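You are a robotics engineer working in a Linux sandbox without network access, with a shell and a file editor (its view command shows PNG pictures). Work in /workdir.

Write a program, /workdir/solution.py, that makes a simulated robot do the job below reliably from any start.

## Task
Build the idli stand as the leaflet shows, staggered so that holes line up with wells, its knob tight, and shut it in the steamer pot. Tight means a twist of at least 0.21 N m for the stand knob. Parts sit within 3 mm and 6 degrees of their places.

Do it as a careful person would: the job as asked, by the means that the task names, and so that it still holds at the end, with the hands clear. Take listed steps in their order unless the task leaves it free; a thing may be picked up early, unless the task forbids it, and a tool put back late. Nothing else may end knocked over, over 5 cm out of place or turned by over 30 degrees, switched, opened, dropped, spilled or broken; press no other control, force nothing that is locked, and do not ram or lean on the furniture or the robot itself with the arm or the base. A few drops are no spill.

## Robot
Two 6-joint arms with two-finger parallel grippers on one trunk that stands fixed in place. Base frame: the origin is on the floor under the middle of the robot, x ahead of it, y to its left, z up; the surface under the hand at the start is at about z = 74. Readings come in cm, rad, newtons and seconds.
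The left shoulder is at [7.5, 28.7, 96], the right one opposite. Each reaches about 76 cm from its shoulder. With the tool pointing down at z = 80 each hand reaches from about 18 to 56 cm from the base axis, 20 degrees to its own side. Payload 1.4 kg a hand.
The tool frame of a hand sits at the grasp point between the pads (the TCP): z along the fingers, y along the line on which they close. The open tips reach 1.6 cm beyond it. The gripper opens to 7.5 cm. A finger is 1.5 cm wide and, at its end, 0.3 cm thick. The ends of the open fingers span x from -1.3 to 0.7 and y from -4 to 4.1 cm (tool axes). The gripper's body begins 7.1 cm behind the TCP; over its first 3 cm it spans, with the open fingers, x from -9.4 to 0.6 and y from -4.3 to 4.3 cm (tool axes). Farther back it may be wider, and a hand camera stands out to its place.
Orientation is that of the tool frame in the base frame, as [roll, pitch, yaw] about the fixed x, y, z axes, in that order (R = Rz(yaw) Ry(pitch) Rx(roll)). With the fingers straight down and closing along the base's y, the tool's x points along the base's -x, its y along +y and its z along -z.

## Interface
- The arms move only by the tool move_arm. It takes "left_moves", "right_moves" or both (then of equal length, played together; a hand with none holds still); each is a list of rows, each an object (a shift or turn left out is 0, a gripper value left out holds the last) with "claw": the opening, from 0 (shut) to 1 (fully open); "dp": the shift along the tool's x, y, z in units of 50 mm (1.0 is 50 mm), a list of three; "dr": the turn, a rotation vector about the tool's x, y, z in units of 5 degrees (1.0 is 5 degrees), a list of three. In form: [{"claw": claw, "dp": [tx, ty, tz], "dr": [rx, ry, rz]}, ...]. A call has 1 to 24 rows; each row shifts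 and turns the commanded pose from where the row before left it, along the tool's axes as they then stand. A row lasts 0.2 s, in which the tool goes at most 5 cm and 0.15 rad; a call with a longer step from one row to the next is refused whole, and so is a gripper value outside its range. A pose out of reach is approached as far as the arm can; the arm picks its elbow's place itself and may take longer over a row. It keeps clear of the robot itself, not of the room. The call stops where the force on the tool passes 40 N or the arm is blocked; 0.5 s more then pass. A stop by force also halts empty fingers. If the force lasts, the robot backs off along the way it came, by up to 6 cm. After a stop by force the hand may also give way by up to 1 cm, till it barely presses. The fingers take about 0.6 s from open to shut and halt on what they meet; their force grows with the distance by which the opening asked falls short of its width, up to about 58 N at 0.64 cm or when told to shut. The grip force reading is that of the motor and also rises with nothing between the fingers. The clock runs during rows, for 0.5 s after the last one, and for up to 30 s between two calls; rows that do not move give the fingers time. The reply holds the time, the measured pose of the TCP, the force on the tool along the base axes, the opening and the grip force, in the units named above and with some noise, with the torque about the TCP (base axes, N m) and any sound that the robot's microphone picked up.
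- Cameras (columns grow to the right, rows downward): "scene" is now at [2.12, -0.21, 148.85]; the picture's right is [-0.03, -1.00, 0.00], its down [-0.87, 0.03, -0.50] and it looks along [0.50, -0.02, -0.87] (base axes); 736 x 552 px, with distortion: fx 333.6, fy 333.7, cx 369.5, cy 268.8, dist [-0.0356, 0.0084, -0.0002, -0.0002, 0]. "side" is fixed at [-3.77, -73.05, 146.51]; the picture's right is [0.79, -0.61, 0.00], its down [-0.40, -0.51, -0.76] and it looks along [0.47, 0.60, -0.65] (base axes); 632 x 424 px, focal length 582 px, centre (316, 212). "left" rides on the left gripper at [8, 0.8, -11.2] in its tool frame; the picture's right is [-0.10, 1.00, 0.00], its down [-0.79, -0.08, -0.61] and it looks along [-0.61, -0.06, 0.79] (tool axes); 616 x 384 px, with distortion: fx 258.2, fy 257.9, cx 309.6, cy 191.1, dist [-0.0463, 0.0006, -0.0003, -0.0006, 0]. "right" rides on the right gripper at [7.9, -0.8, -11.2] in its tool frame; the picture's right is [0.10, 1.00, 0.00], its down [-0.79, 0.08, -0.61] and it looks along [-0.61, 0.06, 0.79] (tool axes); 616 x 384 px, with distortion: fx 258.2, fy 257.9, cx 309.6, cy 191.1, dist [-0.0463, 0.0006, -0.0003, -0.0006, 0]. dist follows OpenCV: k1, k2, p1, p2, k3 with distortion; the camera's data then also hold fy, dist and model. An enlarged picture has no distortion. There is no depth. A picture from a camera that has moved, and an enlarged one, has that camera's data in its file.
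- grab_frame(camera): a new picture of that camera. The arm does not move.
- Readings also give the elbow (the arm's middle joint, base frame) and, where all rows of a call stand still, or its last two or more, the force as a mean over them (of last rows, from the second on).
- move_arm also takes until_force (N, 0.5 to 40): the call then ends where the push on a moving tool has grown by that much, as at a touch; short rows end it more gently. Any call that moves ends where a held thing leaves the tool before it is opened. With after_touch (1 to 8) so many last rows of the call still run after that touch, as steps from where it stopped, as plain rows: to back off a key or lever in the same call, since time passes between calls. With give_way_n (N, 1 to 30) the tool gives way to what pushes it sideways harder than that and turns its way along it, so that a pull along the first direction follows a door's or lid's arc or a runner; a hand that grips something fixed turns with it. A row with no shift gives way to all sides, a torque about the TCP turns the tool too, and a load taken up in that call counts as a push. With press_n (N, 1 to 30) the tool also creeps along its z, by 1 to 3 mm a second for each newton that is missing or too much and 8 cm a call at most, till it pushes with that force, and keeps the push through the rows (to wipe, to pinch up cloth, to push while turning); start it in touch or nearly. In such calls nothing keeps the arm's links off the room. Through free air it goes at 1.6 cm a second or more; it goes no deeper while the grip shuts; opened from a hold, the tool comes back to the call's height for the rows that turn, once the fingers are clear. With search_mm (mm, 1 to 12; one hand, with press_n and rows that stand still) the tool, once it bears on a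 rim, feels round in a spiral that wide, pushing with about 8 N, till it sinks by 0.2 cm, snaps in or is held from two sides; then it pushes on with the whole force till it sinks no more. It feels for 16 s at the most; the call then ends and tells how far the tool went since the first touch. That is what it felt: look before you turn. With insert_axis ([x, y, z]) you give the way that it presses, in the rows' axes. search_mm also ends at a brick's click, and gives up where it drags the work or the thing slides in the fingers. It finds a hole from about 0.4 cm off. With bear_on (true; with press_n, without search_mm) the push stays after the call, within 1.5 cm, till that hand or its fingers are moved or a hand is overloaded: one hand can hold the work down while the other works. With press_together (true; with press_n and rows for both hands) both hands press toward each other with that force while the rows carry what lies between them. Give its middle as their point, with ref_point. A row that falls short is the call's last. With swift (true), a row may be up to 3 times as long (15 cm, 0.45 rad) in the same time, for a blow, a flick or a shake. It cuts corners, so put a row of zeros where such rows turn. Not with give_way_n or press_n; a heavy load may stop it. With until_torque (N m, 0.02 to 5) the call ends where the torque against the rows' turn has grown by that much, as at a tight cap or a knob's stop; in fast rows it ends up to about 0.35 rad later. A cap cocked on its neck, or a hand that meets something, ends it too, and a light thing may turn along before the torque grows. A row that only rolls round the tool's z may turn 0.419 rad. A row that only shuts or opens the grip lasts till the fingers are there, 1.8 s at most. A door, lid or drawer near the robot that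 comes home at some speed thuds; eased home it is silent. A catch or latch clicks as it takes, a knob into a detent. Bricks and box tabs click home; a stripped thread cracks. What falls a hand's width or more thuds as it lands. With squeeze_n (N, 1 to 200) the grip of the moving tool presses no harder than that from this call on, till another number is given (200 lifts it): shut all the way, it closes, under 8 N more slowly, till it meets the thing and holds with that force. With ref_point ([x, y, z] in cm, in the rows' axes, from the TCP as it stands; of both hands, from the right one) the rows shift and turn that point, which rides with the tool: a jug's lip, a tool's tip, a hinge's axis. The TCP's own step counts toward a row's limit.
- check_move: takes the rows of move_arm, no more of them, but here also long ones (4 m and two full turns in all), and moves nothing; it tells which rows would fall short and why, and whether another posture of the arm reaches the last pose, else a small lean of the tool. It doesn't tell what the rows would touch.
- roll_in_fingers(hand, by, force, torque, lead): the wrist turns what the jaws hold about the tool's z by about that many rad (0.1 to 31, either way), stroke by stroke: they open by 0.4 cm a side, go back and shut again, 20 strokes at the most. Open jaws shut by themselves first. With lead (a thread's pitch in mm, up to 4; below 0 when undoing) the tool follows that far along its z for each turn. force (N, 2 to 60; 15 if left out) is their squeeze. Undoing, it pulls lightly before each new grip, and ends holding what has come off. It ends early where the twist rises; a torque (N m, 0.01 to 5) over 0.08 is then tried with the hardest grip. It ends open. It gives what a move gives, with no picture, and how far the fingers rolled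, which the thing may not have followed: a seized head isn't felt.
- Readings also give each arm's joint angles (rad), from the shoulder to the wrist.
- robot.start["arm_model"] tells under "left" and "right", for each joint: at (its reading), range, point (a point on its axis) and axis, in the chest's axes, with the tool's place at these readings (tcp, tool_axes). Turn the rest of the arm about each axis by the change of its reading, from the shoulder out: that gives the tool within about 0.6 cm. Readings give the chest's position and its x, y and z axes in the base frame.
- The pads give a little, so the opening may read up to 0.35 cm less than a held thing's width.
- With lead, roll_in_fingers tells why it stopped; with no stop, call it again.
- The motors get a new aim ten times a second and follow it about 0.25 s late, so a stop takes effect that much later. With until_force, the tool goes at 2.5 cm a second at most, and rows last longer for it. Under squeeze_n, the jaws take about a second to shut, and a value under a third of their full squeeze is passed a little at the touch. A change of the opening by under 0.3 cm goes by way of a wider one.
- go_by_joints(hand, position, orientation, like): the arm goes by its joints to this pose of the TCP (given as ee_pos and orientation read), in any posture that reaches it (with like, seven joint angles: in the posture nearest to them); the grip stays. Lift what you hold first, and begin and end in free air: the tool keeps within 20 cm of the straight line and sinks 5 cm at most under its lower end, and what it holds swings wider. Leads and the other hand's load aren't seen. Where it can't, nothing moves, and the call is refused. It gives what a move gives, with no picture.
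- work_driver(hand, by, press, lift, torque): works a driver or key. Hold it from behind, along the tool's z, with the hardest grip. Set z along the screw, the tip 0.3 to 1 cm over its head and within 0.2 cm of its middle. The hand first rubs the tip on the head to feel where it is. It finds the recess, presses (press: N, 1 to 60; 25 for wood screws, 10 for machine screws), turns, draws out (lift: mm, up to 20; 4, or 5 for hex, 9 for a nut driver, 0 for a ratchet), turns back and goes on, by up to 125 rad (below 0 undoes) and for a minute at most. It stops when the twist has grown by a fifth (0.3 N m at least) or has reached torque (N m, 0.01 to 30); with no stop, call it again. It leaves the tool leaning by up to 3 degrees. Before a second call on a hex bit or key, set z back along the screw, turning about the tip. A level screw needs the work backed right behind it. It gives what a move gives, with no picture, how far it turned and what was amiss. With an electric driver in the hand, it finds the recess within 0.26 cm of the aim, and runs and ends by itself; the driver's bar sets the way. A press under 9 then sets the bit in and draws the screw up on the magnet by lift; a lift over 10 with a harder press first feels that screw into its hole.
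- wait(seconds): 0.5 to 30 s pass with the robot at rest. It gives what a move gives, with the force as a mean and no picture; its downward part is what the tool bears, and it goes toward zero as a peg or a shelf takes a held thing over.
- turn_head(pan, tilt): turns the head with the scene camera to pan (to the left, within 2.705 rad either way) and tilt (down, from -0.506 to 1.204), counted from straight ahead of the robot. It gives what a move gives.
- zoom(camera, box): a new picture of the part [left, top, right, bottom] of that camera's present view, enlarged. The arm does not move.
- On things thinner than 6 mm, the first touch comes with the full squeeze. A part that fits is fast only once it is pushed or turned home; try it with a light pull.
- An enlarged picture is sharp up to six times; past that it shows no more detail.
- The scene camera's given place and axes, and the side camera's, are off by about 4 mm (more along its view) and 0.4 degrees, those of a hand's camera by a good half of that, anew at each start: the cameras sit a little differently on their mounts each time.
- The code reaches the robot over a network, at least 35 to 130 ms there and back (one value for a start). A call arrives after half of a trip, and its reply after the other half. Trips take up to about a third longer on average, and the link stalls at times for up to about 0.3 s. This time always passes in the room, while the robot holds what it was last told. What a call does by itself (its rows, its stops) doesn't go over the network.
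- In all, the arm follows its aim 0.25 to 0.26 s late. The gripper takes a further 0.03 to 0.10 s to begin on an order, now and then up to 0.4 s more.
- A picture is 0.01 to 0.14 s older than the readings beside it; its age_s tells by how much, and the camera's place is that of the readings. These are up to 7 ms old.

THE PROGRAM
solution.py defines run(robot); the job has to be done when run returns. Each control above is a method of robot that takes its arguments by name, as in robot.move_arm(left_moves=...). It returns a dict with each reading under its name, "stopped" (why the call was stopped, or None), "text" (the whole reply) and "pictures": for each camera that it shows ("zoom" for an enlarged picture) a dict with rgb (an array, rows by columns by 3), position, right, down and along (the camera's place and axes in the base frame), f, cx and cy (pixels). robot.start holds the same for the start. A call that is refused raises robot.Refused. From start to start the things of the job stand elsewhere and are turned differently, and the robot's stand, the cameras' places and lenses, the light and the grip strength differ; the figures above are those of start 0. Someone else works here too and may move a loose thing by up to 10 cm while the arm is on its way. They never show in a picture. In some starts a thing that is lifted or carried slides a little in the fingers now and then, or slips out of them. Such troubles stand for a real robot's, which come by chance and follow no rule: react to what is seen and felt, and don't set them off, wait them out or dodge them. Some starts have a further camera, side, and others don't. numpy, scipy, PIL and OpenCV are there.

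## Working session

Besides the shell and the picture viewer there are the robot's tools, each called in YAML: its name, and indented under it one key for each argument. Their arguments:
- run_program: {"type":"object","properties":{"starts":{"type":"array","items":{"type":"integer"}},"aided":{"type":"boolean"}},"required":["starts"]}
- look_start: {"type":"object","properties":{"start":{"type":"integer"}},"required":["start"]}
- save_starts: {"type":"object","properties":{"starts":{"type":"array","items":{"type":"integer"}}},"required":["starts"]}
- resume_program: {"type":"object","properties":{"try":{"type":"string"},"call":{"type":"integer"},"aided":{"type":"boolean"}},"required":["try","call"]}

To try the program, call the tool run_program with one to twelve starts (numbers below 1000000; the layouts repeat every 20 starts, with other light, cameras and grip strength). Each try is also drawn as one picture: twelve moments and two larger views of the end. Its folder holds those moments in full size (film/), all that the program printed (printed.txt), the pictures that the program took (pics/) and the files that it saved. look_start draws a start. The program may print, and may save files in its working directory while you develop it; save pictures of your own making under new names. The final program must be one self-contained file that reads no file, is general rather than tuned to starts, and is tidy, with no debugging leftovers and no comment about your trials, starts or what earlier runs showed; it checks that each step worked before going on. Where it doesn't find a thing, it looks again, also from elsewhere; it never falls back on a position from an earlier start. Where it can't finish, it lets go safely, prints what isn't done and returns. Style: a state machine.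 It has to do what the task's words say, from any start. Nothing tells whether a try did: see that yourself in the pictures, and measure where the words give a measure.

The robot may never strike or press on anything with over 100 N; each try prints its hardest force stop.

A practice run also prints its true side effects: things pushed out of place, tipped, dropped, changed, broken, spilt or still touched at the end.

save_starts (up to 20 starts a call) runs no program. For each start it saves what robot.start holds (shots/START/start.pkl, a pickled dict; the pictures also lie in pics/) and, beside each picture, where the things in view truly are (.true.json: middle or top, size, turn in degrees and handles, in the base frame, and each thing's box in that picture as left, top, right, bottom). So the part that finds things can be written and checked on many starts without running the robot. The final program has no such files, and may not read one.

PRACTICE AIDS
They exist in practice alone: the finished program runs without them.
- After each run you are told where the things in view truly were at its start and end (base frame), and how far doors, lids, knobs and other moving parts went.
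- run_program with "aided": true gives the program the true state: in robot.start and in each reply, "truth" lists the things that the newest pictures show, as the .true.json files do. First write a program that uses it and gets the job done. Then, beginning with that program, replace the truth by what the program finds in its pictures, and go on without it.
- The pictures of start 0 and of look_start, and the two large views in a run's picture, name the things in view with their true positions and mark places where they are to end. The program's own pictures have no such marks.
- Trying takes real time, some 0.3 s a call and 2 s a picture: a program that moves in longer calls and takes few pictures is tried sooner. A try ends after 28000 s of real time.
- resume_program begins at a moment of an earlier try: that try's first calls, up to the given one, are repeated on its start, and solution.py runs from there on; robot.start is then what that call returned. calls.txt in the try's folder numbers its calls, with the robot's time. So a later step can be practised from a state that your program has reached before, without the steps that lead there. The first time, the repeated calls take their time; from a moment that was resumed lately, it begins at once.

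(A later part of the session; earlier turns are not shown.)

```bash
cd /workdir && cat src/b_vision.py src/c_things.py
```

```text
# ---------------------------------------------------------------- pictures

def picture_pose(picture):
    axes = np.column_stack([picture["right"], picture["down"], picture["along"]])
    return Pose(picture["position"], Rotation.from_matrix(axes).as_matrix())


class View:
    """A picture with its camera's pose in the world."""

    def __init__(self, picture, pose):
        self.pose = pose
        self.rgb = np.asarray(picture["rgb"], np.float32)
        self.size = np.array(self.rgb.shape[1::-1])
        self.focal = np.array([picture["f"], picture.get("fy", picture["f"])], float)
        self.centre = np.array([picture["cx"], picture["cy"]], float)
        self.dist = np.array(picture.get("dist", np.zeros(5)), float)

    def project(self, points):
        local = self.pose.local(points)
        xy = local[..., :2] / np.maximum(local[..., 2:], 0.1)
        if self.dist.any():
            r2 = np.minimum((xy ** 2).sum(-1, keepdims=True), 3.0)
            xy = xy * (1 + self.dist[0] * r2 + self.dist[1] * r2 ** 2)
        return xy * self.focal + self.centre

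    def inside(self, pixels, margin=2):
        return ((pixels >= margin) & (pixels < self.size - margin)).all(-1)

    def scale(self, point):
        """Pixels to the cm at a point."""
        return self.focal[0] / max(self.pose.local(point)[2], 1.0)

    def sample(self, pixels, image=None):
        pixels = np.asarray(pixels, np.float32)
        return cv2.remap(self.rgb if image is None else image, pixels[..., 0], pixels[..., 1],
                         cv2.INTER_LINEAR, borderMode=cv2.BORDER_REPLICATE)

    def grey(self, points):
        return self.sample(self.project(points)[None])[0].mean(1)

    def darkness(self, point, inner, outer):
        """How much darker a level ring about a point is than a wider one, from 0 to 1."""
        inside, outside = (np.median(self.grey(point + ring(radius, 0, 24))) for radius in (inner, outer))
        return 1 - (inside + 5) / (outside + 5)

    def dark_spots(self, point):
        """Middles of the dark spots on bright ground that would be under 1 cm wide at a point."""
        grey, width = self.rgb.mean(2), max(9, self.scale(point))
        kernel = cv2.getStructuringElement(cv2.MORPH_ELLIPSE, (int(width) | 1,) * 2)
        ground = cv2.morphologyEx(grey, cv2.MORPH_CLOSE, kernel)
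        depth = ground - grey
        mask = (depth > 0.25 * ground) & (ground > 60)
        count, labels, stats, _ = cv2.connectedComponentsWithStats(mask.astype(np.uint8))
        rows, cols = np.nonzero(mask)
        label, weight = labels[rows, cols], depth[rows, cols]
        total = np.bincount(label, weight, count) + 1e-9
        middles = np.column_stack([np.bincount(label, weight * cols, count) / total,
                                   np.bincount(label, weight * rows, count) / total])
        w, h, area = stats[:, 2], stats[:, 3], stats[:, 4]
        return middles[(area >= 4) & (np.maximum(w, h) < width) & (area > 0.45 * w * h)]


def edge_field(rgb, floor=3.0):
    """Each pixel's edge as a complex number: up to 1 long, at twice the angle of its gradient."""
    soft = cv2.GaussianBlur(rgb, (0, 0), 0.8)
    dx, dy = cv2.Sobel(soft, -1, 1, 0, scale=0.125), cv2.Sobel(soft, -1, 0, 1, scale=0.125)
    xx, yy, xy = ((a * b).sum(2) for a, b in ((dx, dx), (dy, dy), (dx, dy)))
    noise = floor * (0.3 + soft.mean(2) / 150)
    return (xx - yy + 2j * xy) / (xx + yy + 3 * noise ** 2)


def refine(view, pose, twist, points, targets, normals, noise, sigma):
    """Improves the twist of a frame so that its points fall on target pixels, along the normals."""
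    for _ in range(3):
        moved = pose.nudged(twist)
        world = moved.apply(points)
        pixels = view.project(world)
        slope = np.column_stack([((view.project(world + 0.01 * axis) - pixels) * normals).sum(1) / 0.01
                                 for axis in np.eye(3)])
        jacobian = np.c_[slope, np.cross(world - moved.p, slope)] * sigma / noise
        miss = ((targets - pixels) * normals).sum(1) / noise
        weighted = jacobian.T / (1 + (miss / 2) ** 2)
        twist = twist + sigma * np.linalg.solve(weighted @ jacobian + np.eye(6), weighted @ miss - twist / sigma)
    return twist


def fit_spots(view, spots, pose, points, sigma, reach, rolls=(0.0,)):
    """Moves a frame till its points fall on spots in the picture.

    sigma holds the prior's six deviations, reach how many pixels the guess may be off and rolls
    the turns of the picture to try. Returns the frame and the mask of the points that were matched.
    """
    scale = view.scale(pose.apply(points.mean(0)))
    best = pose, np.zeros(len(points), bool)
    if len(spots) < 6:
        return best
    tree, guess, leads = cKDTree(spots), view.project(pose.apply(points)), []
    for roll in rolls:
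        rolled = (guess - guess.mean(0)) @ rot_z(roll)[:2, :2] + guess.mean(0)
        shifts = (spots[None] - rolled[:, None]).reshape(-1, 2)
        shifts = shifts[np.hypot(*shifts.T) < reach]
        if len(shifts):
            votes = cKDTree(shifts).query_ball_point(shifts, 0.35 * scale, return_length=True)
            for _ in range(3):
                shift = shifts[np.argmax(votes)]
                leads.append((votes.max(), rolled + shift))
                votes = np.where(np.hypot(*(shifts - shift).T) < 0.6 * scale, 0, votes)
    tight = max(1.2, 0.06 * scale)
    for _, pixels in sorted(leads, key=lambda lead: -lead[0])[:8]:
        twist = np.zeros(6)
        for gate in (0.45 * scale, 0.45 * scale, 0.4 * scale, 0.3 * scale, 0.15 * scale, tight):
            gap, nearest = tree.query(pixels)
            used = gap < gate
            if used.sum() < 5:
                break
            twist = refine(view, pose, twist, points[used].repeat(2, 0), spots[nearest[used]].repeat(2, 0),
                           np.tile(np.eye(2), (used.sum(), 1)), 0.25 * gate, sigma)
            pixels = view.project(pose.nudged(twist).apply(points))
        else:
            used = tree.query(pixels)[0] < tight
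            if used.sum() > best[1].sum():
                best = pose.nudged(twist), used
    return best


class Outline:
    """The edges that a round thing shows.

    An arc (radius, height, bulge, first, last) runs between two angles, in degrees from its point
    nearest the camera, on both sides; a bead's outline bulges out, or in, by the bead's radius.
    A wall (radius, low, high) gives the two upright edges of a cylinder. Or else bright discs
    (middle, radius) lie evenly round the axis and tell how the thing is turned. grain is the finest
    detail that counts.
    """

    def __init__(self, grain, arcs=(), walls=(), discs=()):
        self.grain, self.arcs, self.walls, self.discs = grain, arcs, walls, discs
        self.middle = np.mean([arc[1] for arc in arcs] + [middle[2] for middle, _ in discs]) * UP
        self.turns = wrap(np.arange(0, 360 / len(discs), 3), 360 / len(discs)) * DEG if discs else [0.0]

    def seen_from(self, eye):
        """Points on the edges and the edges' directions, for a camera at a point of the thing's frame."""
        points, tangents = [], []
        for radius, height, bulge, first, last in self.arcs:
            count = int(np.clip((last - first) * DEG * radius / (3 * self.grain), 3, 60))
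            angles = (first + (last - first) * (np.arange(count) + 0.5) / count) * DEG
            angles = bearing(eye) + np.r_[angles, -angles]
            out = np.column_stack([np.cos(angles), np.sin(angles), 0 * angles])
            middle, along = radius * out + height * UP, np.cross(UP, out)
            across = np.cross(along, eye - middle) * np.sign(eye[2] - height)
            points.append(middle + bulge * across / np.linalg.norm(across, axis=1, keepdims=True))
            tangents.append(along)
        for radius, low, high in self.walls:
            heights = np.linspace(low, high, int(np.clip((high - low) / (3 * self.grain), 3, 30)))
            for side in (-1, 1):
                foot = radius * heading(bearing(eye) + side * np.arccos(min(radius / flat(eye), 1)))
                points.append(foot + heights[:, None] * UP)
                tangents.append(np.tile(UP, (len(heights), 1)))
        for middle, radius in self.discs:
            points.append(middle + ring(radius, 0, 40))
            tangents.append(np.cross(UP, ring(1, 0, 40)))
        return np.vstack(points), np.vstack(tangents)

    def in_picture(self, view, pose):
        """The edges' points in the thing's frame, their pixels and their normals in the picture."""
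        points, tangents = self.seen_from(pose.local(view.pose.p))
        pixels = view.project(pose.apply(points))
        along = view.project(pose.apply(points + 0.01 * tangents)) - pixels
        return points, pixels, along[:, ::-1] * [1, -1] / (np.linalg.norm(along, axis=1, keepdims=True) + 1e-9)

    def search(self, view, pose, reach):
        """The turned pose and the shift in the picture, up to a reach in cm, that lay the outline best on edges."""
        scale = view.scale(pose.apply(self.middle))
        shrink = max(self.grain * scale / 1.2, 1.0)
        span = int(reach * scale / shrink) + 1
        field = edge_field(cv2.resize(view.rgb, None, fx=1 / shrink, fy=1 / shrink, interpolation=cv2.INTER_AREA))
        field = np.pad(field, 2 * span + 2)
        poses = [pose @ Pose(np.zeros(3), rot_z(turn)) for turn in self.turns]
        totals = np.zeros((len(poses), 2 * span + 1, 2 * span + 1))
        for turned, total in zip(poses, totals):
            _, pixels, normals = self.in_picture(view, turned)
            corners = np.round((pixels + 0.5) / shrink - 0.5).astype(int) + span + 2
            for (x, y), slant in zip(corners, (normals @ [1, -1j]) ** 2):
                window = field[max(y, 0):y + 2 * span + 1, max(x, 0):x + 2 * span + 1]
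                if window.shape == total.shape:
                    total += (window * slant).real
        offsets = np.moveaxis(np.mgrid[-span:span + 1, -span:span + 1][::-1], 0, -1)
        totals *= 1 - 0.15 * (offsets ** 2).sum(-1) / span ** 2
        best, row, column = np.unravel_index(np.argmax(totals), totals.shape)
        return poses[best], offsets[row, column] * shrink

    def fit(self, view, pose, sigma, reach):
        """Moves a pose till the outline lies on the picture's edges; also tells what share of it does."""
        grain = max(self.grain * view.scale(pose.apply(self.middle)), 1.2)
        soft = cv2.GaussianBlur(view.rgb, (0, 0), max(0.25 * grain, 0.7))
        (pose, shift), twist, share = self.search(view, pose, reach), np.zeros(6), 0.0
        for gate in np.array([7.0, 5.0, 3.0] * bool(self.discs) + [2.0, 2.0, 1.5, 1.0, 0.7, 0.5]) * grain:
            points, pixels, normals = self.in_picture(view, pose.nudged(twist))
            pixels, shift = pixels + shift, 0
            offsets, found = nearest_edges(view, soft, pixels, normals, gate, bool(self.discs))
            if found.sum() < 8:
                return pose, 0.0
            share = found.mean()
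            twist = refine(view, pose, twist, points[found], (pixels + offsets[:, None] * normals)[found],
                           normals[found], 0.4 * gate, sigma)
        return pose.nudged(twist), share


def nearest_edges(view, image, pixels, normals, gate, rising):
    """For each pixel, how far along its normal a clear edge that runs its way lies, and whether one does.

    With rising, only edges count across which the picture gets brighter along the normal.
    """
    steps = np.linspace(-gate - 1.5, gate + 1.5, 31)
    line = pixels[:, None] + steps[:, None] * normals[:, None]

    def slope(direction):
        ahead, behind = (view.sample(line + sign * direction[:, None], image) for sign in (0.7, -0.7))
        return (ahead - behind) / (0.3 + (ahead + behind).mean(2, keepdims=True) / 300)

    across, along = slope(normals), slope(normals[:, ::-1] * [1, -1])
    across, along = np.linalg.norm(np.maximum(across, 0) if rising else across, axis=2), np.linalg.norm(along, axis=2)
    before, here, after = across[:, :-2], across[:, 1:-1], across[:, 2:]
    peaks = (here >= before) & (here > after) & (here > 4.0) & (along[:, 1:-1] < 0.55 * here)
    offsets = steps[1:-1] + (steps[1] - steps[0]) * (after - before) / np.maximum(4 * here - 2 * (before + after), 1e-6)
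    merit = np.where(peaks & (np.abs(offsets) < gate), np.sqrt(here) * np.exp(-(offsets / (gate + 1)) ** 2), 0)
    best = np.arange(len(pixels)), merit.argmax(1)
    return offsets[best], (merit[best] > 0) & view.inside(pixels, gate + 2)


class Chart:
    """The table from straight above, put together from enlarged pictures taken from one place."""

    CORNER, CELL, SHAPE = np.array([10.0, -80.0]), 0.1, (900, 1400)

    def __init__(self, views):
        self.views, self.eye, self.fields = views, views[0].pose.p, {}
        self.rgb = np.zeros(self.SHAPE + (3,), np.float32)
        to_table = np.array([[0, self.CELL, self.CORNER[0]], [self.CELL, 0, self.CORNER[1]], [0, 0, TABLE]])
        for view in views:
            lens = np.array([[view.focal[0], 0, view.centre[0]], [0, view.focal[1], view.centre[1]], [0, 0, 1]])
            warp = lens @ view.pose.R.T @ (to_table - np.outer(self.eye, [0, 0, 1]))
            cv2.warpPerspective(view.rgb, warp, self.SHAPE[::-1], self.rgb,
                                cv2.INTER_LINEAR | cv2.WARP_INVERSE_MAP, cv2.BORDER_TRANSPARENT)

    def swell(self, height):
        """How much larger than life the chart shows what is at a height over the table."""
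        return (self.eye[2] - TABLE) / (self.eye[2] - TABLE - height)

    def field(self, shrink):
        if shrink not in self.fields:
            small = cv2.resize(self.rgb, None, fx=1 / shrink, fy=1 / shrink, interpolation=cv2.INTER_AREA)
            self.fields[shrink] = edge_field(small, 3.0 * np.sqrt(shrink))
        return self.fields[shrink]

    def rings(self, radii, height, shrink):
        """For each cell, how clearly level rings at a height show about it, from 0 to 1."""
        radii = np.array(radii) * self.swell(height) / (self.CELL * shrink)
        half = int(radii.max()) + 3
        rows, cols = np.mgrid[-half:half + 1, -half:half + 1]
        weight = sum(np.exp(-(np.hypot(rows, cols) - radius) ** 2 / 0.8) for radius in radii)
        kernel = weight / weight.sum() * np.exp(2j * np.arctan2(rows, cols))
        field = self.field(shrink)
        return sum(cv2.filter2D(part(field), -1, part(kernel), borderType=cv2.BORDER_CONSTANT)
                   for part in (np.real, np.imag))

    def peaks(self, score, height, least, apart):
        """Where the feet of the things stand that score best, with their scores."""
        shrink = self.SHAPE[0] / len(score)
        size = int(apart / (self.CELL * shrink)) | 1
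        cells = np.argwhere((score > least) & (score == cv2.dilate(score, np.ones((size, size)))))
        places = self.CORNER + ((cells + 0.5) * shrink - 0.5) * self.CELL
        places = self.eye[:2] + (places - self.eye[:2]) / self.swell(height)
        return sorted(((score[tuple(cell)], np.r_[place, TABLE]) for cell, place in zip(cells, places)),
                      key=lambda peak: -peak[0])

    def bare_table(self, seeds, speck):
        """For every other cell, whether it shows the same even surface as most of a ring of seeds.

        Flaws in it count from an area of speck square cm on.
        """
        small = cv2.resize(self.rgb, None, fx=0.5, fy=0.5, interpolation=cv2.INTER_AREA)
        logs = np.log(cv2.GaussianBlur(small, (0, 0), 0.8) + 16)
        tones = np.dstack([logs.mean(2), 2 * (logs[..., 0] - logs[..., 2])])
        rough = np.linalg.norm(cv2.morphologyEx(tones, cv2.MORPH_GRADIENT, np.ones((3, 3))), axis=2)
        even = cv2.erode((rough < 0.17).astype(np.uint8), np.ones((3, 3)))
        labels = cv2.connectedComponents(even, connectivity=4)[1]
        keep = []
        for points in seeds:
            cells = np.clip((points[:, :2] - self.CORNER) / (2 * self.CELL), 0, np.array(even.shape) - 1).astype(int)
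            keep.append(np.bincount(labels[cells[:, 0], cells[:, 1]], minlength=2)[1:].argmax() + 1)
        _, flaws, stats, _ = cv2.connectedComponentsWithStats(np.isin(labels, keep, invert=True).astype(np.uint8))
        return (flaws == 0) | (stats[flaws, cv2.CC_STAT_AREA] * (2 * self.CELL) ** 2 < speck)


# ---------------------------------------------------------------- the things

ROD_TOP = 16.3
COLLAR_TOP = 1.6
SPACER_HEIGHT = 2.0
HUB_HEIGHT = 1.3
TIER = SPACER_HEIGHT + HUB_HEIGHT
TIERS = 4
KNOB_SEAT = COLLAR_TOP + TIERS * TIER
THREAD_LENGTH = 0.6  # from where the knob rests on the thread to its seat
WELL_DEPTH = 1.0
PLATE_RADIUS = 7.65
POT_RIM = 15.5
POT_FLOOR = 0.4
LID_SEAT = 14.7
STAGGER, PLATE_PERIOD = 60 * DEG, 120 * DEG
WELLS = [4.35 * heading(angle * DEG) + 0.02 * UP for angle in (60, 180, 300)]
HOLES = np.array([radius * heading((angle + group) * DEG) + 0.1 * UP for group in (0, 120, 240)
                  for radius, angle in [(4.0, 0), (5.2, -8), (5.2, 8), (6.4, -14), (6.4, 0), (6.4, 14)]])


class Kind:
    """A round part; heights count from its foot, a plate's from the foot of its hub.

    body lists (radius, top) of upright cylinders that enclose it and hull (radius, height) of the
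    rings that lead when it is carried. outline is what the head sees of it and handle what a hand's
    camera sees. The fingers' tips take it at the height grip, where it is width thick.
    """

    def __init__(self, name, body, hull=(), outline=None, handle=None, grip=0.0, width=0.0, squeeze=0.0, weight=0.0):
        self.name, self.body, self.outline, self.handle = name, body, outline, handle or outline
        self.grip, self.width, self.squeeze, self.weight = grip, width, squeeze, weight
        self.hull = np.vstack([np.zeros((0, 3))] + [ring(r, z, 20 if r > 2 else 4) for r, z in hull])
        self.radius = max(radius for radius, _ in body)
        self.opening = width + 1.5


ROD_END = [(0.197, 16.3, 0, 0, 180), (0.197, 16.3, 0, 90, 180)]
ROD = Outline(0.025, ROD_END + [(0.287, 14.7, 0, 0, 70), (0.287, 14.7, 0, 5, 65)], [(0.29, 14.0, 16.1)])
ROD_IN_HUB = Outline(0.03, ROD_END + [(0.88, KNOB_SEAT, 0, 0, 150)], [(0.29, 15.0, 16.1), (0.9, 13.8, 14.7)])
THREADED_SPACER = Outline(0.04, [(0.765, 1.97, 0, 0, 150)], [(0.792, 0.3, 1.9)])
BARE_SEAT = Outline(0.04, [(0.377, 0, 0, 0, 100)], [(0.293, 0.2, 1.9)])
SPACER = Kind(
    "spacer", [(0.8, SPACER_HEIGHT)], [(0.8, 0)],
    Outline(0.06, [(0.762, 1.97, 0, 0, 180), (0.395, 1.97, 0, 0, 180)]),
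    Outline(0.04, [(0.783, 1.97, 0, 0, 180), (0.377, 1.97, 0, 0, 180), (0.795, 0, 0, 0, 80)], [(0.792, 0.1, 1.9)]),
    grip=1.1, width=1.6, squeeze=30, weight=0.2)
PLATE = Kind(
    "plate", [(PLATE_RADIUS, 0.3), (0.9, HUB_HEIGHT)], [(PLATE_RADIUS, -0.2), (6.0, -WELL_DEPTH)],
    Outline(0.08, discs=[(well, 2.635) for well in WELLS]),
    grip=0.4, width=1.8, squeeze=50, weight=1.3)
KNOB = Kind(
    "knob", [(1.5, 3.3)], [(1.0, 0)],
    Outline(0.1, [(1.315, 2.962, 0.16, 90, 180), (1.478, 1.874, 0, 0, 80)], [(1.51, 1.95, 2.85)]),
    Outline(0.06, [(1.315, 2.962, 0.16, 90, 180), (1.478, 1.874, 0, 0, 80), (0.874, 0, 0, 0, 80)],
            [(1.51, 1.95, 2.85), (0.851, 0.1, 1.0)]),
    grip=1.7, width=3.0, squeeze=40, weight=0.2)
LID = Kind(
    "lid", [(9.1, 1.6), (7.5, 3.2), (5.0, 4.7), (1.7, 8.0)], [(9.1, 0)],
    Outline(0.1, [(8.99, 0.885, 0.123, 0, 130), (8.99, 0.885, -0.123, 0, 110), (1.22, 7.22, 0.35, 80, 180)]),
    Outline(0.04, [(1.228, 7.185, 0.35, 90, 180), (1.354, 6.27, 0.2, 0, 90)], [(1.56, 6.5, 7.1)]),
    grip=6.0, width=3.2, squeeze=50, weight=2.2)
POT = Kind(
    "pot", [(9.1, POT_RIM)], outline=Outline(0.1, [(8.895, 15.44, 0.174, 0, 180), (8.895, 15.44, -0.174, 0, 180)]))
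POT_HANDLE = Kind("pot handle", [(2.4, 13.5)])
STAND = Kind(
    "stand", [(5.6, 1.0), (1.0, COLLAR_TOP), (0.8, ROD_TOP)], [(5.6, 0), (PLATE_RADIUS, 2.6)],
    Outline(0.08, [(5.41, 0.33, 0, 0, 180), (0.82, 1.66, 0, 0, 130)], [(0.29, 4, 16)]), ROD,
    grip=ROD_TOP - 1.2, width=0.6, squeeze=58, weight=1.0)
BUILT_STAND = Kind(  # its heights count from the foot of its knob
    "built stand", [(PLATE_RADIUS, -1.0), (1.5, 3.3)], [(5.6, -KNOB_SEAT), (PLATE_RADIUS, -12.0), (PLATE_RADIUS, -6.0)],
    KNOB.handle, grip=1.9, width=3.0, squeeze=58, weight=6.3)


class Thing:
    def __init__(self, kind, pose):
        self.kind, self.pose = kind, pose

    @property
    def p(self):
        return self.pose.p

    def cylinders(self):
        return [(self.p[0], self.p[1], radius, self.p[2] + top) for radius, top in self.kind.body]


def plate_height(tier):
    """Of a plate's hub over the stand's foot; the lowest plate is tier 1."""
    return COLLAR_TOP + tier * TIER - HUB_HEIGHT


def deviations(level, height, lean, yaw=1e-3):
    return np.array([level, level, height, lean, lean, yaw])
```

```bash
cd /workdir && cat src/d_arm.py src/e_plan.py
```

```text
# ---------------------------------------------------------------- the arms

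FULL_OPENING = 7.5
STIFFNESS = np.array([8000, 8000, 8000, 1000, 1000, 1000])  # N cm to the rad
STICTION = np.array([2.5, 5.5, 3.5, 4.3, 3.8, 3.5]) / 1000  # how far friction keeps a joint behind its command
TIP = np.array([0.7, 0.0, 1.6])  # between the fingers' foremost corners, in the TCP's frame

# Joint offsets, base shift, camera shift, camera turn and the give of four joints under gravity.
ERROR_MEAN = np.r_[np.zeros(15), np.array([0.2, 0.3, 0.5, 0.1]) * DEG]
ERROR_SIGMA = np.r_[np.array([0.7, 1, 1, 4, 3, 4]) * DEG, 1.5, 1, 1, [0.3] * 3,
                    [0.3 * DEG] * 3, np.array([0.2, 0.5, 0.4, 0.3]) * DEG]


class Arm:
    """One arm with its gripper and camera. Poses given to it are those of the fingers' tip.

    load is the thing that it holds, with its pose in the tip's frame; way_out is the pose to which
    it has to withdraw before it may go anywhere else.
    """

    def __init__(self, robot, side):
        self.robot, self.side = robot, side
        start = robot.start
        axis = start["arm_model"][side]["point"][0]
        self.base = np.array([axis[0], axis[1], 0.0]) + start["chest position"]
        self.error = ERROR_MEAN.copy()
        self.take_readings(start)
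        self.aim, self.goal = self.reading, self.pose
        self.trim = np.zeros(6)
        self.weight = 0.0
        self.load = self.way_out = None
        self.parked = self.adrift = self.shaking = False
        self.mount = self.reading.inverse() @ picture_pose(start["pictures"][side])
        self.lens = View(start["pictures"][side], Pose(np.zeros(3)))

    def take_readings(self, reply):
        turn = Rotation.from_euler("xyz", reply[self.side + "_orientation"])
        self.reading = Pose(reply[self.side + "_ee_pos"], turn.as_matrix())
        self.opening = reply[self.side + "_gripper_width"]
        self.angles = list(reply[self.side + "_joint angles"])
        self.torque = np.array(reply[self.side + "_wrist_torque"])
        self.stopped = reply["stopped"] or ("out of reach" if "out of reach" in reply["text"] else None)

    # From the motors' readings to true poses and back.

    @staticmethod
    def joint_errors(q, error):
        fore = q[1] + q[2]
        hand = np.sin(fore + q[3]) * np.cos(q[4])
        elbow = 0.98 * np.sin(fore) - 0.24 * np.cos(fore) + 0.3 * hand
        loads = np.array([1.3 * np.sin(q[1]) + elbow, elbow, hand, np.sin(q[4])])
        return error[:6] + np.r_[0, loads * error[15:], 0]

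    def true_tcp(self, reading, error):
        q = arm_joints(self.base, reading)
        return arm_frames(self.base + error[6:9], q + self.joint_errors(q, error))[-1]

    def true_mount(self, error):
        return self.mount.nudged(error[9:15])

    def camera_pose(self, reading, error):
        return self.true_tcp(reading, error) @ self.true_mount(error)

    def joints_for(self, pose):
        """The motors' angles that bring the tip to a pose."""
        q = arm_joints(self.base + self.error[6:9], pose @ Pose(-TIP))
        return q - self.joint_errors(q - self.error[:6], self.error)

    def margin(self, pose):
        """How far the nearest joint stays from its end at a pose; below 0 out of reach."""
        q = self.joints_for(pose)
        return min((q - JOINT_LOW).min(), (JOINT_HIGH - q).min())

    @property
    def pose(self):
        return self.true_tcp(self.reading, self.error) @ Pose(TIP)

    @property
    def eye(self):
        """The camera's pose in the tip's frame."""
        return Pose(-TIP) @ self.true_mount(self.error)

    # Moving.

    def aim_for(self, pose, weight, ways=0.0):
        """The command for a pose, led by what the soft joints give to a weight and to friction.

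        ways tells for each joint, from -1 to 1, which way it is turning.
        """
        q = self.joints_for(pose.nudged(self.trim))
        shoulder, elbow, pitch, wrist, tcp = arm_frames(self.base, q)
        hinges = [(shoulder, 1), (elbow, 1), (pitch, 1), (pitch, 0), (wrist, 2)]
        lift = [np.cross(frame.R[:, axis], tcp.apply(TIP) - frame.p)[2] for frame, axis in hinges]
        return arm_frames(self.base, q + ways * STICTION + weight * np.r_[0, lift] / STIFFNESS)[-1]

    def rows_through(self, aims):
        steps = [last.inverse() @ aim for last, aim in zip([self.aim] + aims, aims)]
        return [{"dp": (step.p / 5).tolist(), "dr": (to_rotvec(step.R) / (5 * DEG)).tolist()} for step in steps]

    def allows(self, poses):
        """Asks the robot whether the arm can pass through the poses."""
        rows = self.rows_through([self.aim_for(pose, self.weight) for pose in poses[::-len(poses) // 20][::-1]])
        return "fall short" not in self.robot.check_move(**{self.side + "_moves": rows})["text"]

    def send(self, rows, **options):
        self.take_readings(self.robot.move_arm(**{self.side + "_moves": rows}, **options))
        self.parked, self.shaking = False, True
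        if self.stopped:
            self.aim, self.goal, self.trim, self.adrift = self.reading, self.pose, np.zeros(6), True
            self.weight = max(self.weight, 0.0)
        if self.load and self.opening < max(self.load.kind.width - 0.9, 0.15):
            name, self.load, self.weight = self.load.kind.name, None, 0.0
            raise Trouble(f"the {name} has slipped out of the fingers")
        if self.stopped and "until_torque" not in options:
            raise Trouble(f"the {self.side} arm was stopped: {self.stopped}")

    def realign(self):
        """After a stop the robot's own aim is not known; in free air this sets it anew."""
        angles = Rotation.from_matrix(self.aim.R).as_euler("xyz")
        self.take_readings(self.robot.go_by_joints(hand=self.side, position=self.aim.p.tolist(),
                                                   orientation=angles.tolist(), like=self.angles))
        self.adrift = False

    def follow(self, poses, opening=None, stride=4.8, **options):
        """Passes through the poses, one to a row, or in more rows where the command's step exceeds the stride."""
        aims, angles, ways = [], arm_joints(self.base, self.reading), np.zeros(6)
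        for pose in poses:
            before, angles = angles, self.joints_for(pose)
            ways = np.clip(ways + (angles - before) / 0.002, -1, 1)
            last = aims[-1] if aims else self.aim
            twist = self.aim_for(pose, self.weight, ways).twist_from(last)
            count = int(max(np.linalg.norm(twist[:3]) / stride, np.linalg.norm(twist[3:]) / 0.145)) + 1
            aims += [last.nudged(twist * (k + 1) / count) for k in range(count)]
        self.goal = poses[-1]
        for first in range(0, len(aims), 24):
            rows = self.rows_through(aims[first:first + 24])
            self.aim = aims[first:first + 24][-1]
            if opening is not None:
                rows[0]["claw"] = opening / FULL_OPENING
            self.send(rows, **options)
            if self.stopped:
                return

    def slide(self, to, speed=8.0, **options):
        """Goes straight to a pose, at a speed in cm a second."""
        twist = to.twist_from(self.goal)
        length = max(np.linalg.norm(twist[:3]), 25 * np.linalg.norm(twist[3:]))
        count = int(length / (0.2 * speed)) + 1
        self.follow([self.goal.nudged(twist * (k + 1) / count) for k in range(count)], **options)

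    @property
    def lag(self):
        """The twist from where the tip is to where it should be."""
        return self.goal.twist_from(self.pose)

    def turn_about(self, point, angle, step=8 * DEG, **options):
        """Swings the hand about the upright through a point."""
        angles = np.linspace(0, angle, int(abs(angle) / step) + 2)[1:]
        self.follow([Pose(point, rot_z(a)) @ self.goal.shifted(-point) for a in angles], **options)

    def settle(self, within=0.07, tries=4):
        """In free air, leads the command by what the joints fall short, till the tip is at its goal."""
        for _ in range(tries):
            miss = np.linalg.norm(self.lag[:3] * [1, 1, 0.5])
            if miss < within:
                break
            if miss > 2.5:
                raise Trouble(f"something holds the {self.side} arm back")
            self.trim = self.trim + (0.5 if miss < 0.25 else 0.9) * self.lag
            self.follow([self.goal] * 2)

    def sink(self, pose, heights):
        """Comes down through some heights over a pose, in free air up to the last, learning from each step."""
        for height in heights:
            self.trim = self.trim + np.clip(0.4 * self.lag, -0.5, 0.5)
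            self.slide(pose.shifted(height * UP), 5)

    def bear(self, weight):
        """Takes up a weight in newtons where the hand is; below 0 it presses down."""
        for step in np.linspace(self.weight, weight, int(np.ceil(abs(weight - self.weight) / 7.5)) + 1)[1:]:
            slight, self.weight = abs(step - self.weight) < 0.5, step
            if not slight:
                self.follow([self.goal], stride=0.8)

    def most_press(self, pose):
        """The hardest push at a pose whose command lies near enough not to be taken for a blocked arm."""
        slack = self.aim_for(pose, 0.0).p - self.aim_for(pose, -20.0).p
        return 20.0 * 10.5 / np.linalg.norm(slack)

    def grip(self, opening, **options):
        self.send([{"claw": opening / FULL_OPENING}, {}], **options)

    def release(self, opening):
        """Opens the fingers, if need be again after a stop."""
        self.load, self.weight = None, 0.0
        for _ in range(3):
            with contextlib.suppress(Trouble):
                self.follow([self.goal] * 3, opening)
            if self.opening > opening - 0.5:
                return
        raise Trouble(f"the {self.side} fingers don't open")

    @property
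    def load_pose(self):
        return self.pose @ self.load.pose

    def tip_for(self, pose):
        """The tip's pose that brings the load to a pose."""
        return pose @ self.load.pose.inverse()

    # Looking.

    def look(self, point, radius):
        """An enlarged view of a ball about a point, taken once the hand has come to rest."""
        if self.shaking:
            time.sleep(0.3)
            self.shaking = False
        self.lens.pose = self.camera_pose(self.reading, self.error)
        picture = take_picture(self.robot, self.side, self.lens, point, radius)
        self.reading = picture_pose(picture) @ self.mount.inverse()
        return View(picture, self.camera_pose(self.reading, self.error))

    def calibrate(self, sightings):
        """Fits the arm's errors to pairs of a reading and the camera's true pose."""
        noise = np.r_[[0.1] * 3, [0.15 * DEG] * 3]

        def misfit(error):
            misses = [self.camera_pose(reading, error).twist_from(seen) / noise for reading, seen in sightings]
            return np.r_[np.concatenate(misses), (error - ERROR_MEAN) / ERROR_SIGMA]

        fit = least_squares(misfit, self.error, x_scale=ERROR_SIGMA, loss="soft_l1", f_scale=2.0)
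        self.error = fit.x
        self.goal = self.true_tcp(self.aim, self.error) @ Pose(TIP)
        return np.abs(fit.fun[:6 * len(sightings)]).reshape(-1, 6).max(1)


def take_picture(robot, camera, lens, point=None, radius=None):
    if point is None:
        return robot.grab_frame(camera=camera)["pictures"][camera]
    half = np.clip(radius * lens.scale(point), lens.size[1] / 12, lens.size[1] / 2) * lens.size / lens.size[1]
    middle = np.clip(lens.project(point), half, lens.size - half)
    box = np.r_[middle - half, middle + half]
    return robot.zoom(camera=camera, box=[int(round(v)) for v in box])["pictures"]["zoom"]


class Head:
    """The scene camera; level is the correction that its given pose needs."""

    def __init__(self, robot):
        self.robot = robot
        self.level = Pose(np.zeros(3))
        self.lens = View(robot.start["pictures"]["scene"], picture_pose(robot.start["pictures"]["scene"]))

    def look(self, point=None, radius=None):
        picture = take_picture(self.robot, "scene", self.lens, point, radius)
        view = View(picture, self.level @ picture_pose(picture))
        if point is None:
            self.lens = view
        return view

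    def correct(self, by):
        self.level = by @ self.level
        self.lens.pose = by @ self.lens.pose


# ---------------------------------------------------------------- planning

PLATFORM_FRONT, PLATFORM_TOP = 16.5, 90.0
TILTS = np.array([-14, -4, 6, 16, 25, 33, 40, 47, 55, 63, 71]) * DEG
SWINGS = np.arange(-120, 121, 15) * DEG
HOVER = 3.0


def hand_balls(opening):
    """The hand as balls (x, y, z, radius) in the frame of the fingers' tip."""
    balls = []
    for depth in (0.2, 1.0, 2.0, 3.3, 5.0, 6.8, 8.7):
        radius = 0.15 + 0.11 * depth
        for x in np.linspace(-radius, radius - 1.0 - depth, 2 + int(depth / 2)):
            balls += [(x, side * (opening / 2 + radius), -depth, radius) for side in (-1, 1)]
    balls += [(x, y, -10.2, 1.7) for x in (-1.4, -3.8, -6.2, -8.6) for y in (-2.9, 0, 2.9)]
    balls += [(x, 0, -13.6, 1.3) for x in (-0.5, 1.5, 3.5, 5.5)]
    return np.array(balls + [(7.9, 0, -13.6, 2.2), (-5.1, 0, -14.5, 3.6), (-5.1, 0, -18.2, 4.5)])


def arm_balls(arm, pose, balls):
    """Middles and radii of the balls of a hand at a pose, with those of its wrist and forearm."""
    _, elbow, pitch, _, _ = arm_frames(arm.base + arm.error[6:9], arm_joints(arm.base, pose @ Pose(-TIP)))
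    middles = np.vstack([pose.apply(balls[:, :3]), np.linspace(pitch.p, elbow.p, 5)[:3]])
    return middles, np.r_[balls[:, 3], 5.5, 4.5, 4.5]


def share_in_sight(arm, pose, balls, marks, eye):
    """What share of some points an eye sees past the arm at a pose."""
    middles, radii = arm_balls(arm, pose, balls)
    rays = (eye - marks) / np.linalg.norm(eye - marks, axis=1, keepdims=True)
    misses = np.linalg.norm(np.cross(middles - marks[:, None], rays[:, None]), axis=2)
    return (misses > radii).all(1).mean()


def grasp_pose(point, azimuth, tilt):
    """The tip's pose that brings the pads round an upright axis, reaching down to a point on it."""
    back = 0.55 * (np.cos(tilt) - np.sin(tilt))
    return Pose(point - back * heading(azimuth) + max(-np.sin(tilt) - 0.1, 0) * UP, hand_axes(azimuth, tilt))


def rod_room(tilt):
    """How far an upright rod may stand up between the fingers before it meets the gripper's body."""
    return 7.8 / max(np.cos(tilt), 0.3) - 0.5


def stance(arm, pose):
    """A pose as reach, bearing and height from the arm's base, swing against that bearing and tilt."""
    offset = pose.p - arm.base
    azimuth = bearing(pose.R[:, 1]) - np.pi / 2
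    return np.array([flat(offset), bearing(offset), pose.p[2], wrap(azimuth - bearing(offset)),
                     np.arctan2(pose.R[:, 2] @ heading(azimuth), -pose.R[2, 2])])


def pose_at(arm, reach, direction, height, swing, tilt):
    return Pose(np.r_[(arm.base + reach * heading(direction))[:2], height], hand_axes(direction + swing, tilt))


class Room:
    """What stands in the way: upright cylinders (x, y, radius, top) and, behind them, a leaning wall."""

    def __init__(self, things, back):
        shoulders = [(6, y, 8.0, 101) for y in (-30, 30)]
        self.cylinders = np.array([part for thing in things for part in thing.cylinders()] + shoulders, float)
        self.back = back

    def gap(self, points, radii=0.0):
        """The least distance from the balls to anything."""
        out = flat(points[:, None, :2] - self.cylinders[:, :2]) - self.cylinders[:, 2]
        over = points[:, None, 2] - self.cylinders[:, 3]
        platform = np.column_stack([points[:, 0] - PLATFORM_FRONT, points[:, 2] - PLATFORM_TOP])
        out, over = np.c_[out, platform[:, 0]], np.c_[over, platform[:, 1]]
        gaps = np.where((out > 0) & (over > 0), np.hypot(out, over), np.maximum(out, over)).min(1)
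        wall = self.back + 0.3 * (points[:, 2] - TABLE) - points[:, 0]
        return (np.minimum(gaps, wall) - radii).min()

    def hides(self, point, eye):
        """Whether something broad stands between a point and an eye."""
        sight = np.linspace(point, point + (eye - point) * min(20 / (eye[2] - point[2]), 1), 50)[:, None]
        broad = self.cylinders[self.cylinders[:, 2] > 1.2]
        return ((flat(sight[..., :2] - broad[:, :2]) < broad[:, 2]) & (sight[..., 2] < broad[:, 3])).any()

    def clearance(self, arm, pose, balls, load=None):
        """The least gap of the arm at a pose and of its load, points in the tip's frame."""
        points, radii = arm_balls(arm, pose, balls)
        bulky = radii > 1.2
        floor = (points[bulky, 2] - radii[bulky]).min() - TABLE - 1.0
        gap = min(floor, self.gap(points, radii))
        return gap if load is None else min(gap, self.gap(pose.apply(load)))

    def cost(self, arm, poses, balls):
        """How awkward the worst of the poses is; infinite where one can't be taken."""
        margin = min(arm.margin(pose) for pose in poses)
        if margin < 0.06:
            return np.inf
        gap = min(self.clearance(arm, pose, balls) for pose in poses)
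        if gap < 0.15:
            return np.inf
        reach, _, _, swing, _ = stance(arm, poses[0])
        return (6 * max(0.35 - margin, 0) + 1.5 * max(1.6 - gap, 0) ** 2 + 0.25 * swing ** 2
                + 0.1 * max(reach - 54, 0))

    def route(self, arm, start, end, balls, load=None, speed=20.0):
        """Poses, one to a row, that lead clear of everything from one pose to another, or None."""
        first, last = stance(arm, start), stance(arm, end)
        needed = [min(self.clearance(arm, pose, balls, load) - 0.1, 2.0) for pose in (start, end)]
        usual = max(first[2], last[2], 93)
        heights = [usual] + sorted((94, 98, 103, 108, 112), key=lambda z: abs(z - usual - 2))
        for height, easing in itertools.product(heights, (0, 1, 2)):
            corners = [first, first.copy(), last.copy(), last]
            for corner in corners[1:3]:
                corner[2] = height
                if load is None:
                    corner[4] += np.clip(40 * DEG - corner[4], -12 * DEG * easing, 12 * DEG * easing)
                corner[0] += np.clip(32 + 14 * corner[4] - corner[0], -4 * easing, 4 * easing)
            path = []
            for a, b in zip(corners, corners[1:]):
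                count = int(np.ceil(np.linalg.norm((b - a) * [1, 40, 1, 15, 25]) / 1.5))
                path += [pose_at(arm, *(a + (b - a) * (k + 1) / count)) for k in range(count)]
            if all(arm.margin(pose) > 0.02 and self.clearance(arm, pose, balls, load) > min(
                    2.0, *(gap + 0.15 * flat(pose.p - tip.p) for gap, tip in zip(needed, (start, end))))
                   for pose in path[:-1]):
                return paced(path[:-1] + [end], start, speed)
        return None


def paced(path, start, speed):
    """Thins a path of small steps out to rows, starting and ending gently."""
    path = [start] + path
    steps = np.array([b.twist_from(a) for a, b in zip(path, path[1:])])
    lengths = np.maximum(np.linalg.norm(steps[:, :3], axis=1), 25 * np.linalg.norm(steps[:, 3:], axis=1))
    marks = np.r_[0, np.cumsum(lengths + 1e-6)]
    rows, done = [], 0.0
    while done < marks[-1]:
        done = min(done + min(0.2 * speed, 0.8 + 0.7 * done, 0.8 + 0.4 * (marks[-1] - done)), marks[-1])
        k = min(np.searchsorted(marks, done) - 1, len(steps) - 1)
        rows.append(path[k].nudged(steps[k] * (done - marks[k]) / (marks[k + 1] - marks[k])))
    return rows


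class Goal:
    """Where a carried thing may end: at the first of the points that the arm can serve.

    It comes straight down by rise, turned to one of the yaws. On a rod it is let go where the rod
    nears the gripper's body; then it may have to be given a twist. The head should see the marks.
    """

    def __init__(self, room, points, rise, yaws=None, rod_top=0.0, twist=0.0, marks=None, eye=None):
        self.room, self.points, self.rise, self.rod_top, self.twist = room, points, rise, rod_top, twist
        self.yaws, self.marks, self.eye = yaws, marks, eye

    def best(self, arm, load):
        """How awkward the best way is, and the poses in which the thing comes over its place and is let go."""
        tip, balls = load.pose.inverse(), hand_balls(load.kind.opening)
        for point in self.points:
            drop = max(self.rod_top - rod_room(np.arccos(-tip.R[2, 2])) - point[2] - tip.p[2], 0)
            radial = bearing(point - arm.base) + np.pi / 2 - bearing(tip.R[:, 1])
            ways = []
            for yaw in radial + SWINGS if self.yaws is None else self.yaws:
                over, end = Pose(point + self.rise * UP, rot_z(yaw)), Pose(point + drop * UP, rot_z(yaw))
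                poses = [end, over] + [Pose(point, rot_z(yaw + self.twist))] * bool(self.twist)
                cost = self.room.cost(arm, [pose @ tip for pose in poses], balls)
                if cost < np.inf and self.marks is not None:
                    cost += 8 * (1 - share_in_sight(arm, over @ tip, balls, self.marks, self.eye)) ** 2
                ways.append((cost + 0.4 * drop + 2 * max(drop - 3, 0), over, end))
            way = min(ways, key=lambda way: way[0])
            if way[0] < np.inf:
                return way
        return np.inf, None, None


def grasps(thing, arms, room, rod_top=0.0):
    """All ways to take a thing, as awkwardness, arm and pose; a rod through it may stand up to a height."""
    upright = thing.pose @ Pose(np.zeros(3), rot_z(-thing.pose.yaw))
    balls = hand_balls(thing.kind.opening)
    for arm, tilt, swing in itertools.product(arms, TILTS[:-2] if thing.kind is BUILT_STAND else TILTS, SWINGS):
        if flat(thing.p - arm.base) < 75 and thing.p[2] + thing.kind.grip + rod_room(tilt) > rod_top:
            grasp = upright @ grasp_pose(thing.kind.grip * UP, bearing(thing.p - arm.base) + swing, tilt)
            cost = room.cost(arm, [grasp, grasp.shifted(HOVER * UP)], balls)
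            if cost < np.inf:
                yield cost, arm, grasp


class Stroke:
    """A clockwise turn of the knob: the hand grips at the azimuth first and swings by angle."""

    OPENING = KNOB.width + 2.2

    def __init__(self, arm, plate, tilt, first, angle):
        self.arm, self.plate, self.tilt, self.first, self.angle = arm, plate, tilt, first, angle

    def grasp(self, share=0.0):
        """The tip's pose when a share of the stroke is done."""
        point = self.plate.p + (HUB_HEIGHT + THREAD_LENGTH / 2 + KNOB.grip) * UP
        return grasp_pose(point, self.first - share * self.angle, self.tilt)

    @classmethod
    def best(cls, arms, scene):
        """The longest stroke that shows in the plate's wells when the stand turns along, or None."""
        plate, room, balls = scene.top_plate, scene.room(scene.stack), hand_balls(cls.OPENING)
        for angle, tilt, arm in itertools.product(np.array([180, 160, 150, 90, 75, 60, 45]) * DEG, TILTS[2:7],
                                                  sorted(arms, key=lambda arm: flat(plate.p - arm.base))):
            stroke = cls(arm, plate, tilt, bearing(plate.p - arm.base) + angle / 2, angle)
            poses = [stroke.grasp(share) for share in np.linspace(0, 1, 13)] + [stroke.grasp(0.5).shifted(HOVER * UP)]
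            if all(arm.margin(pose) > 0.14 and room.clearance(arm, pose, balls) > 1 for pose in poses):
                return stroke
        return None


def calibration_views(arm, scene):
    """Seven postures, as unlike as can be, from which a hand's camera sees the plates; with the point to look at."""
    middles, room, balls = np.array([plate.p for plate in scene.plates]), scene.room(), hand_balls(FULL_OPENING)
    views, postures = [], []
    for x, y, swing, tilt in itertools.product(range(24, 57, 8), range(-12, 45, 8), (-30, 0, 30), (0, 20, 40)):
        point = np.array([x, y, 95.0])
        pose = Pose(point, hand_axes(bearing(middles.mean(0) - point) + swing * DEG, tilt * DEG))
        local = (pose @ arm.eye).local(middles)
        across, down = local[:, :2].T / np.maximum(local[:, 2], 0.1)
        in_view = (np.abs(across) < 1) & (down > -0.65) & (down < -0.2)
        if (in_view.sum() >= 2 and flat(point - arm.base) > 26 and abs(stance(arm, pose)[3]) < 1.6
                and arm.margin(pose) > 0.3 and room.clearance(arm, pose, balls) > 4):
            views.append((pose, middles[in_view].mean(0)))
            postures.append(arm.joints_for(pose) * [2, 2, 1, 1, 2, 1])
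    if len(views) < 7:
        raise Trouble(f"the {arm.side} hand's camera can't be brought to see the plates")
    postures = np.array(postures)
    chosen = [np.argmin(np.linalg.norm(postures - postures.mean(0), axis=1))]
    while len(chosen) < 7:
        chosen.append(np.argmax(np.linalg.norm(postures[:, None] - postures[chosen], axis=2).min(1)))
    return [views[k] for k in sorted(chosen, key=lambda k: postures[k, 5])]


def lookouts(arm, room):
    """Poses from which a hand's camera looks down on its half of the table, as steeply as the arm can."""
    inward, balls = -np.sign(arm.base[1]), hand_balls(FULL_OPENING)
    for reach, direction in [(50, 45), (48, 20), (46, -25), (30, -20), (30, 10), (34, 45)]:
        poses = (pose_at(arm, reach, inward * direction * DEG, 98, 0, tilt) for tilt in TILTS)
        yield from itertools.islice((pose for pose in poses if room.cost(arm, [pose], balls) < 1), 1)
```

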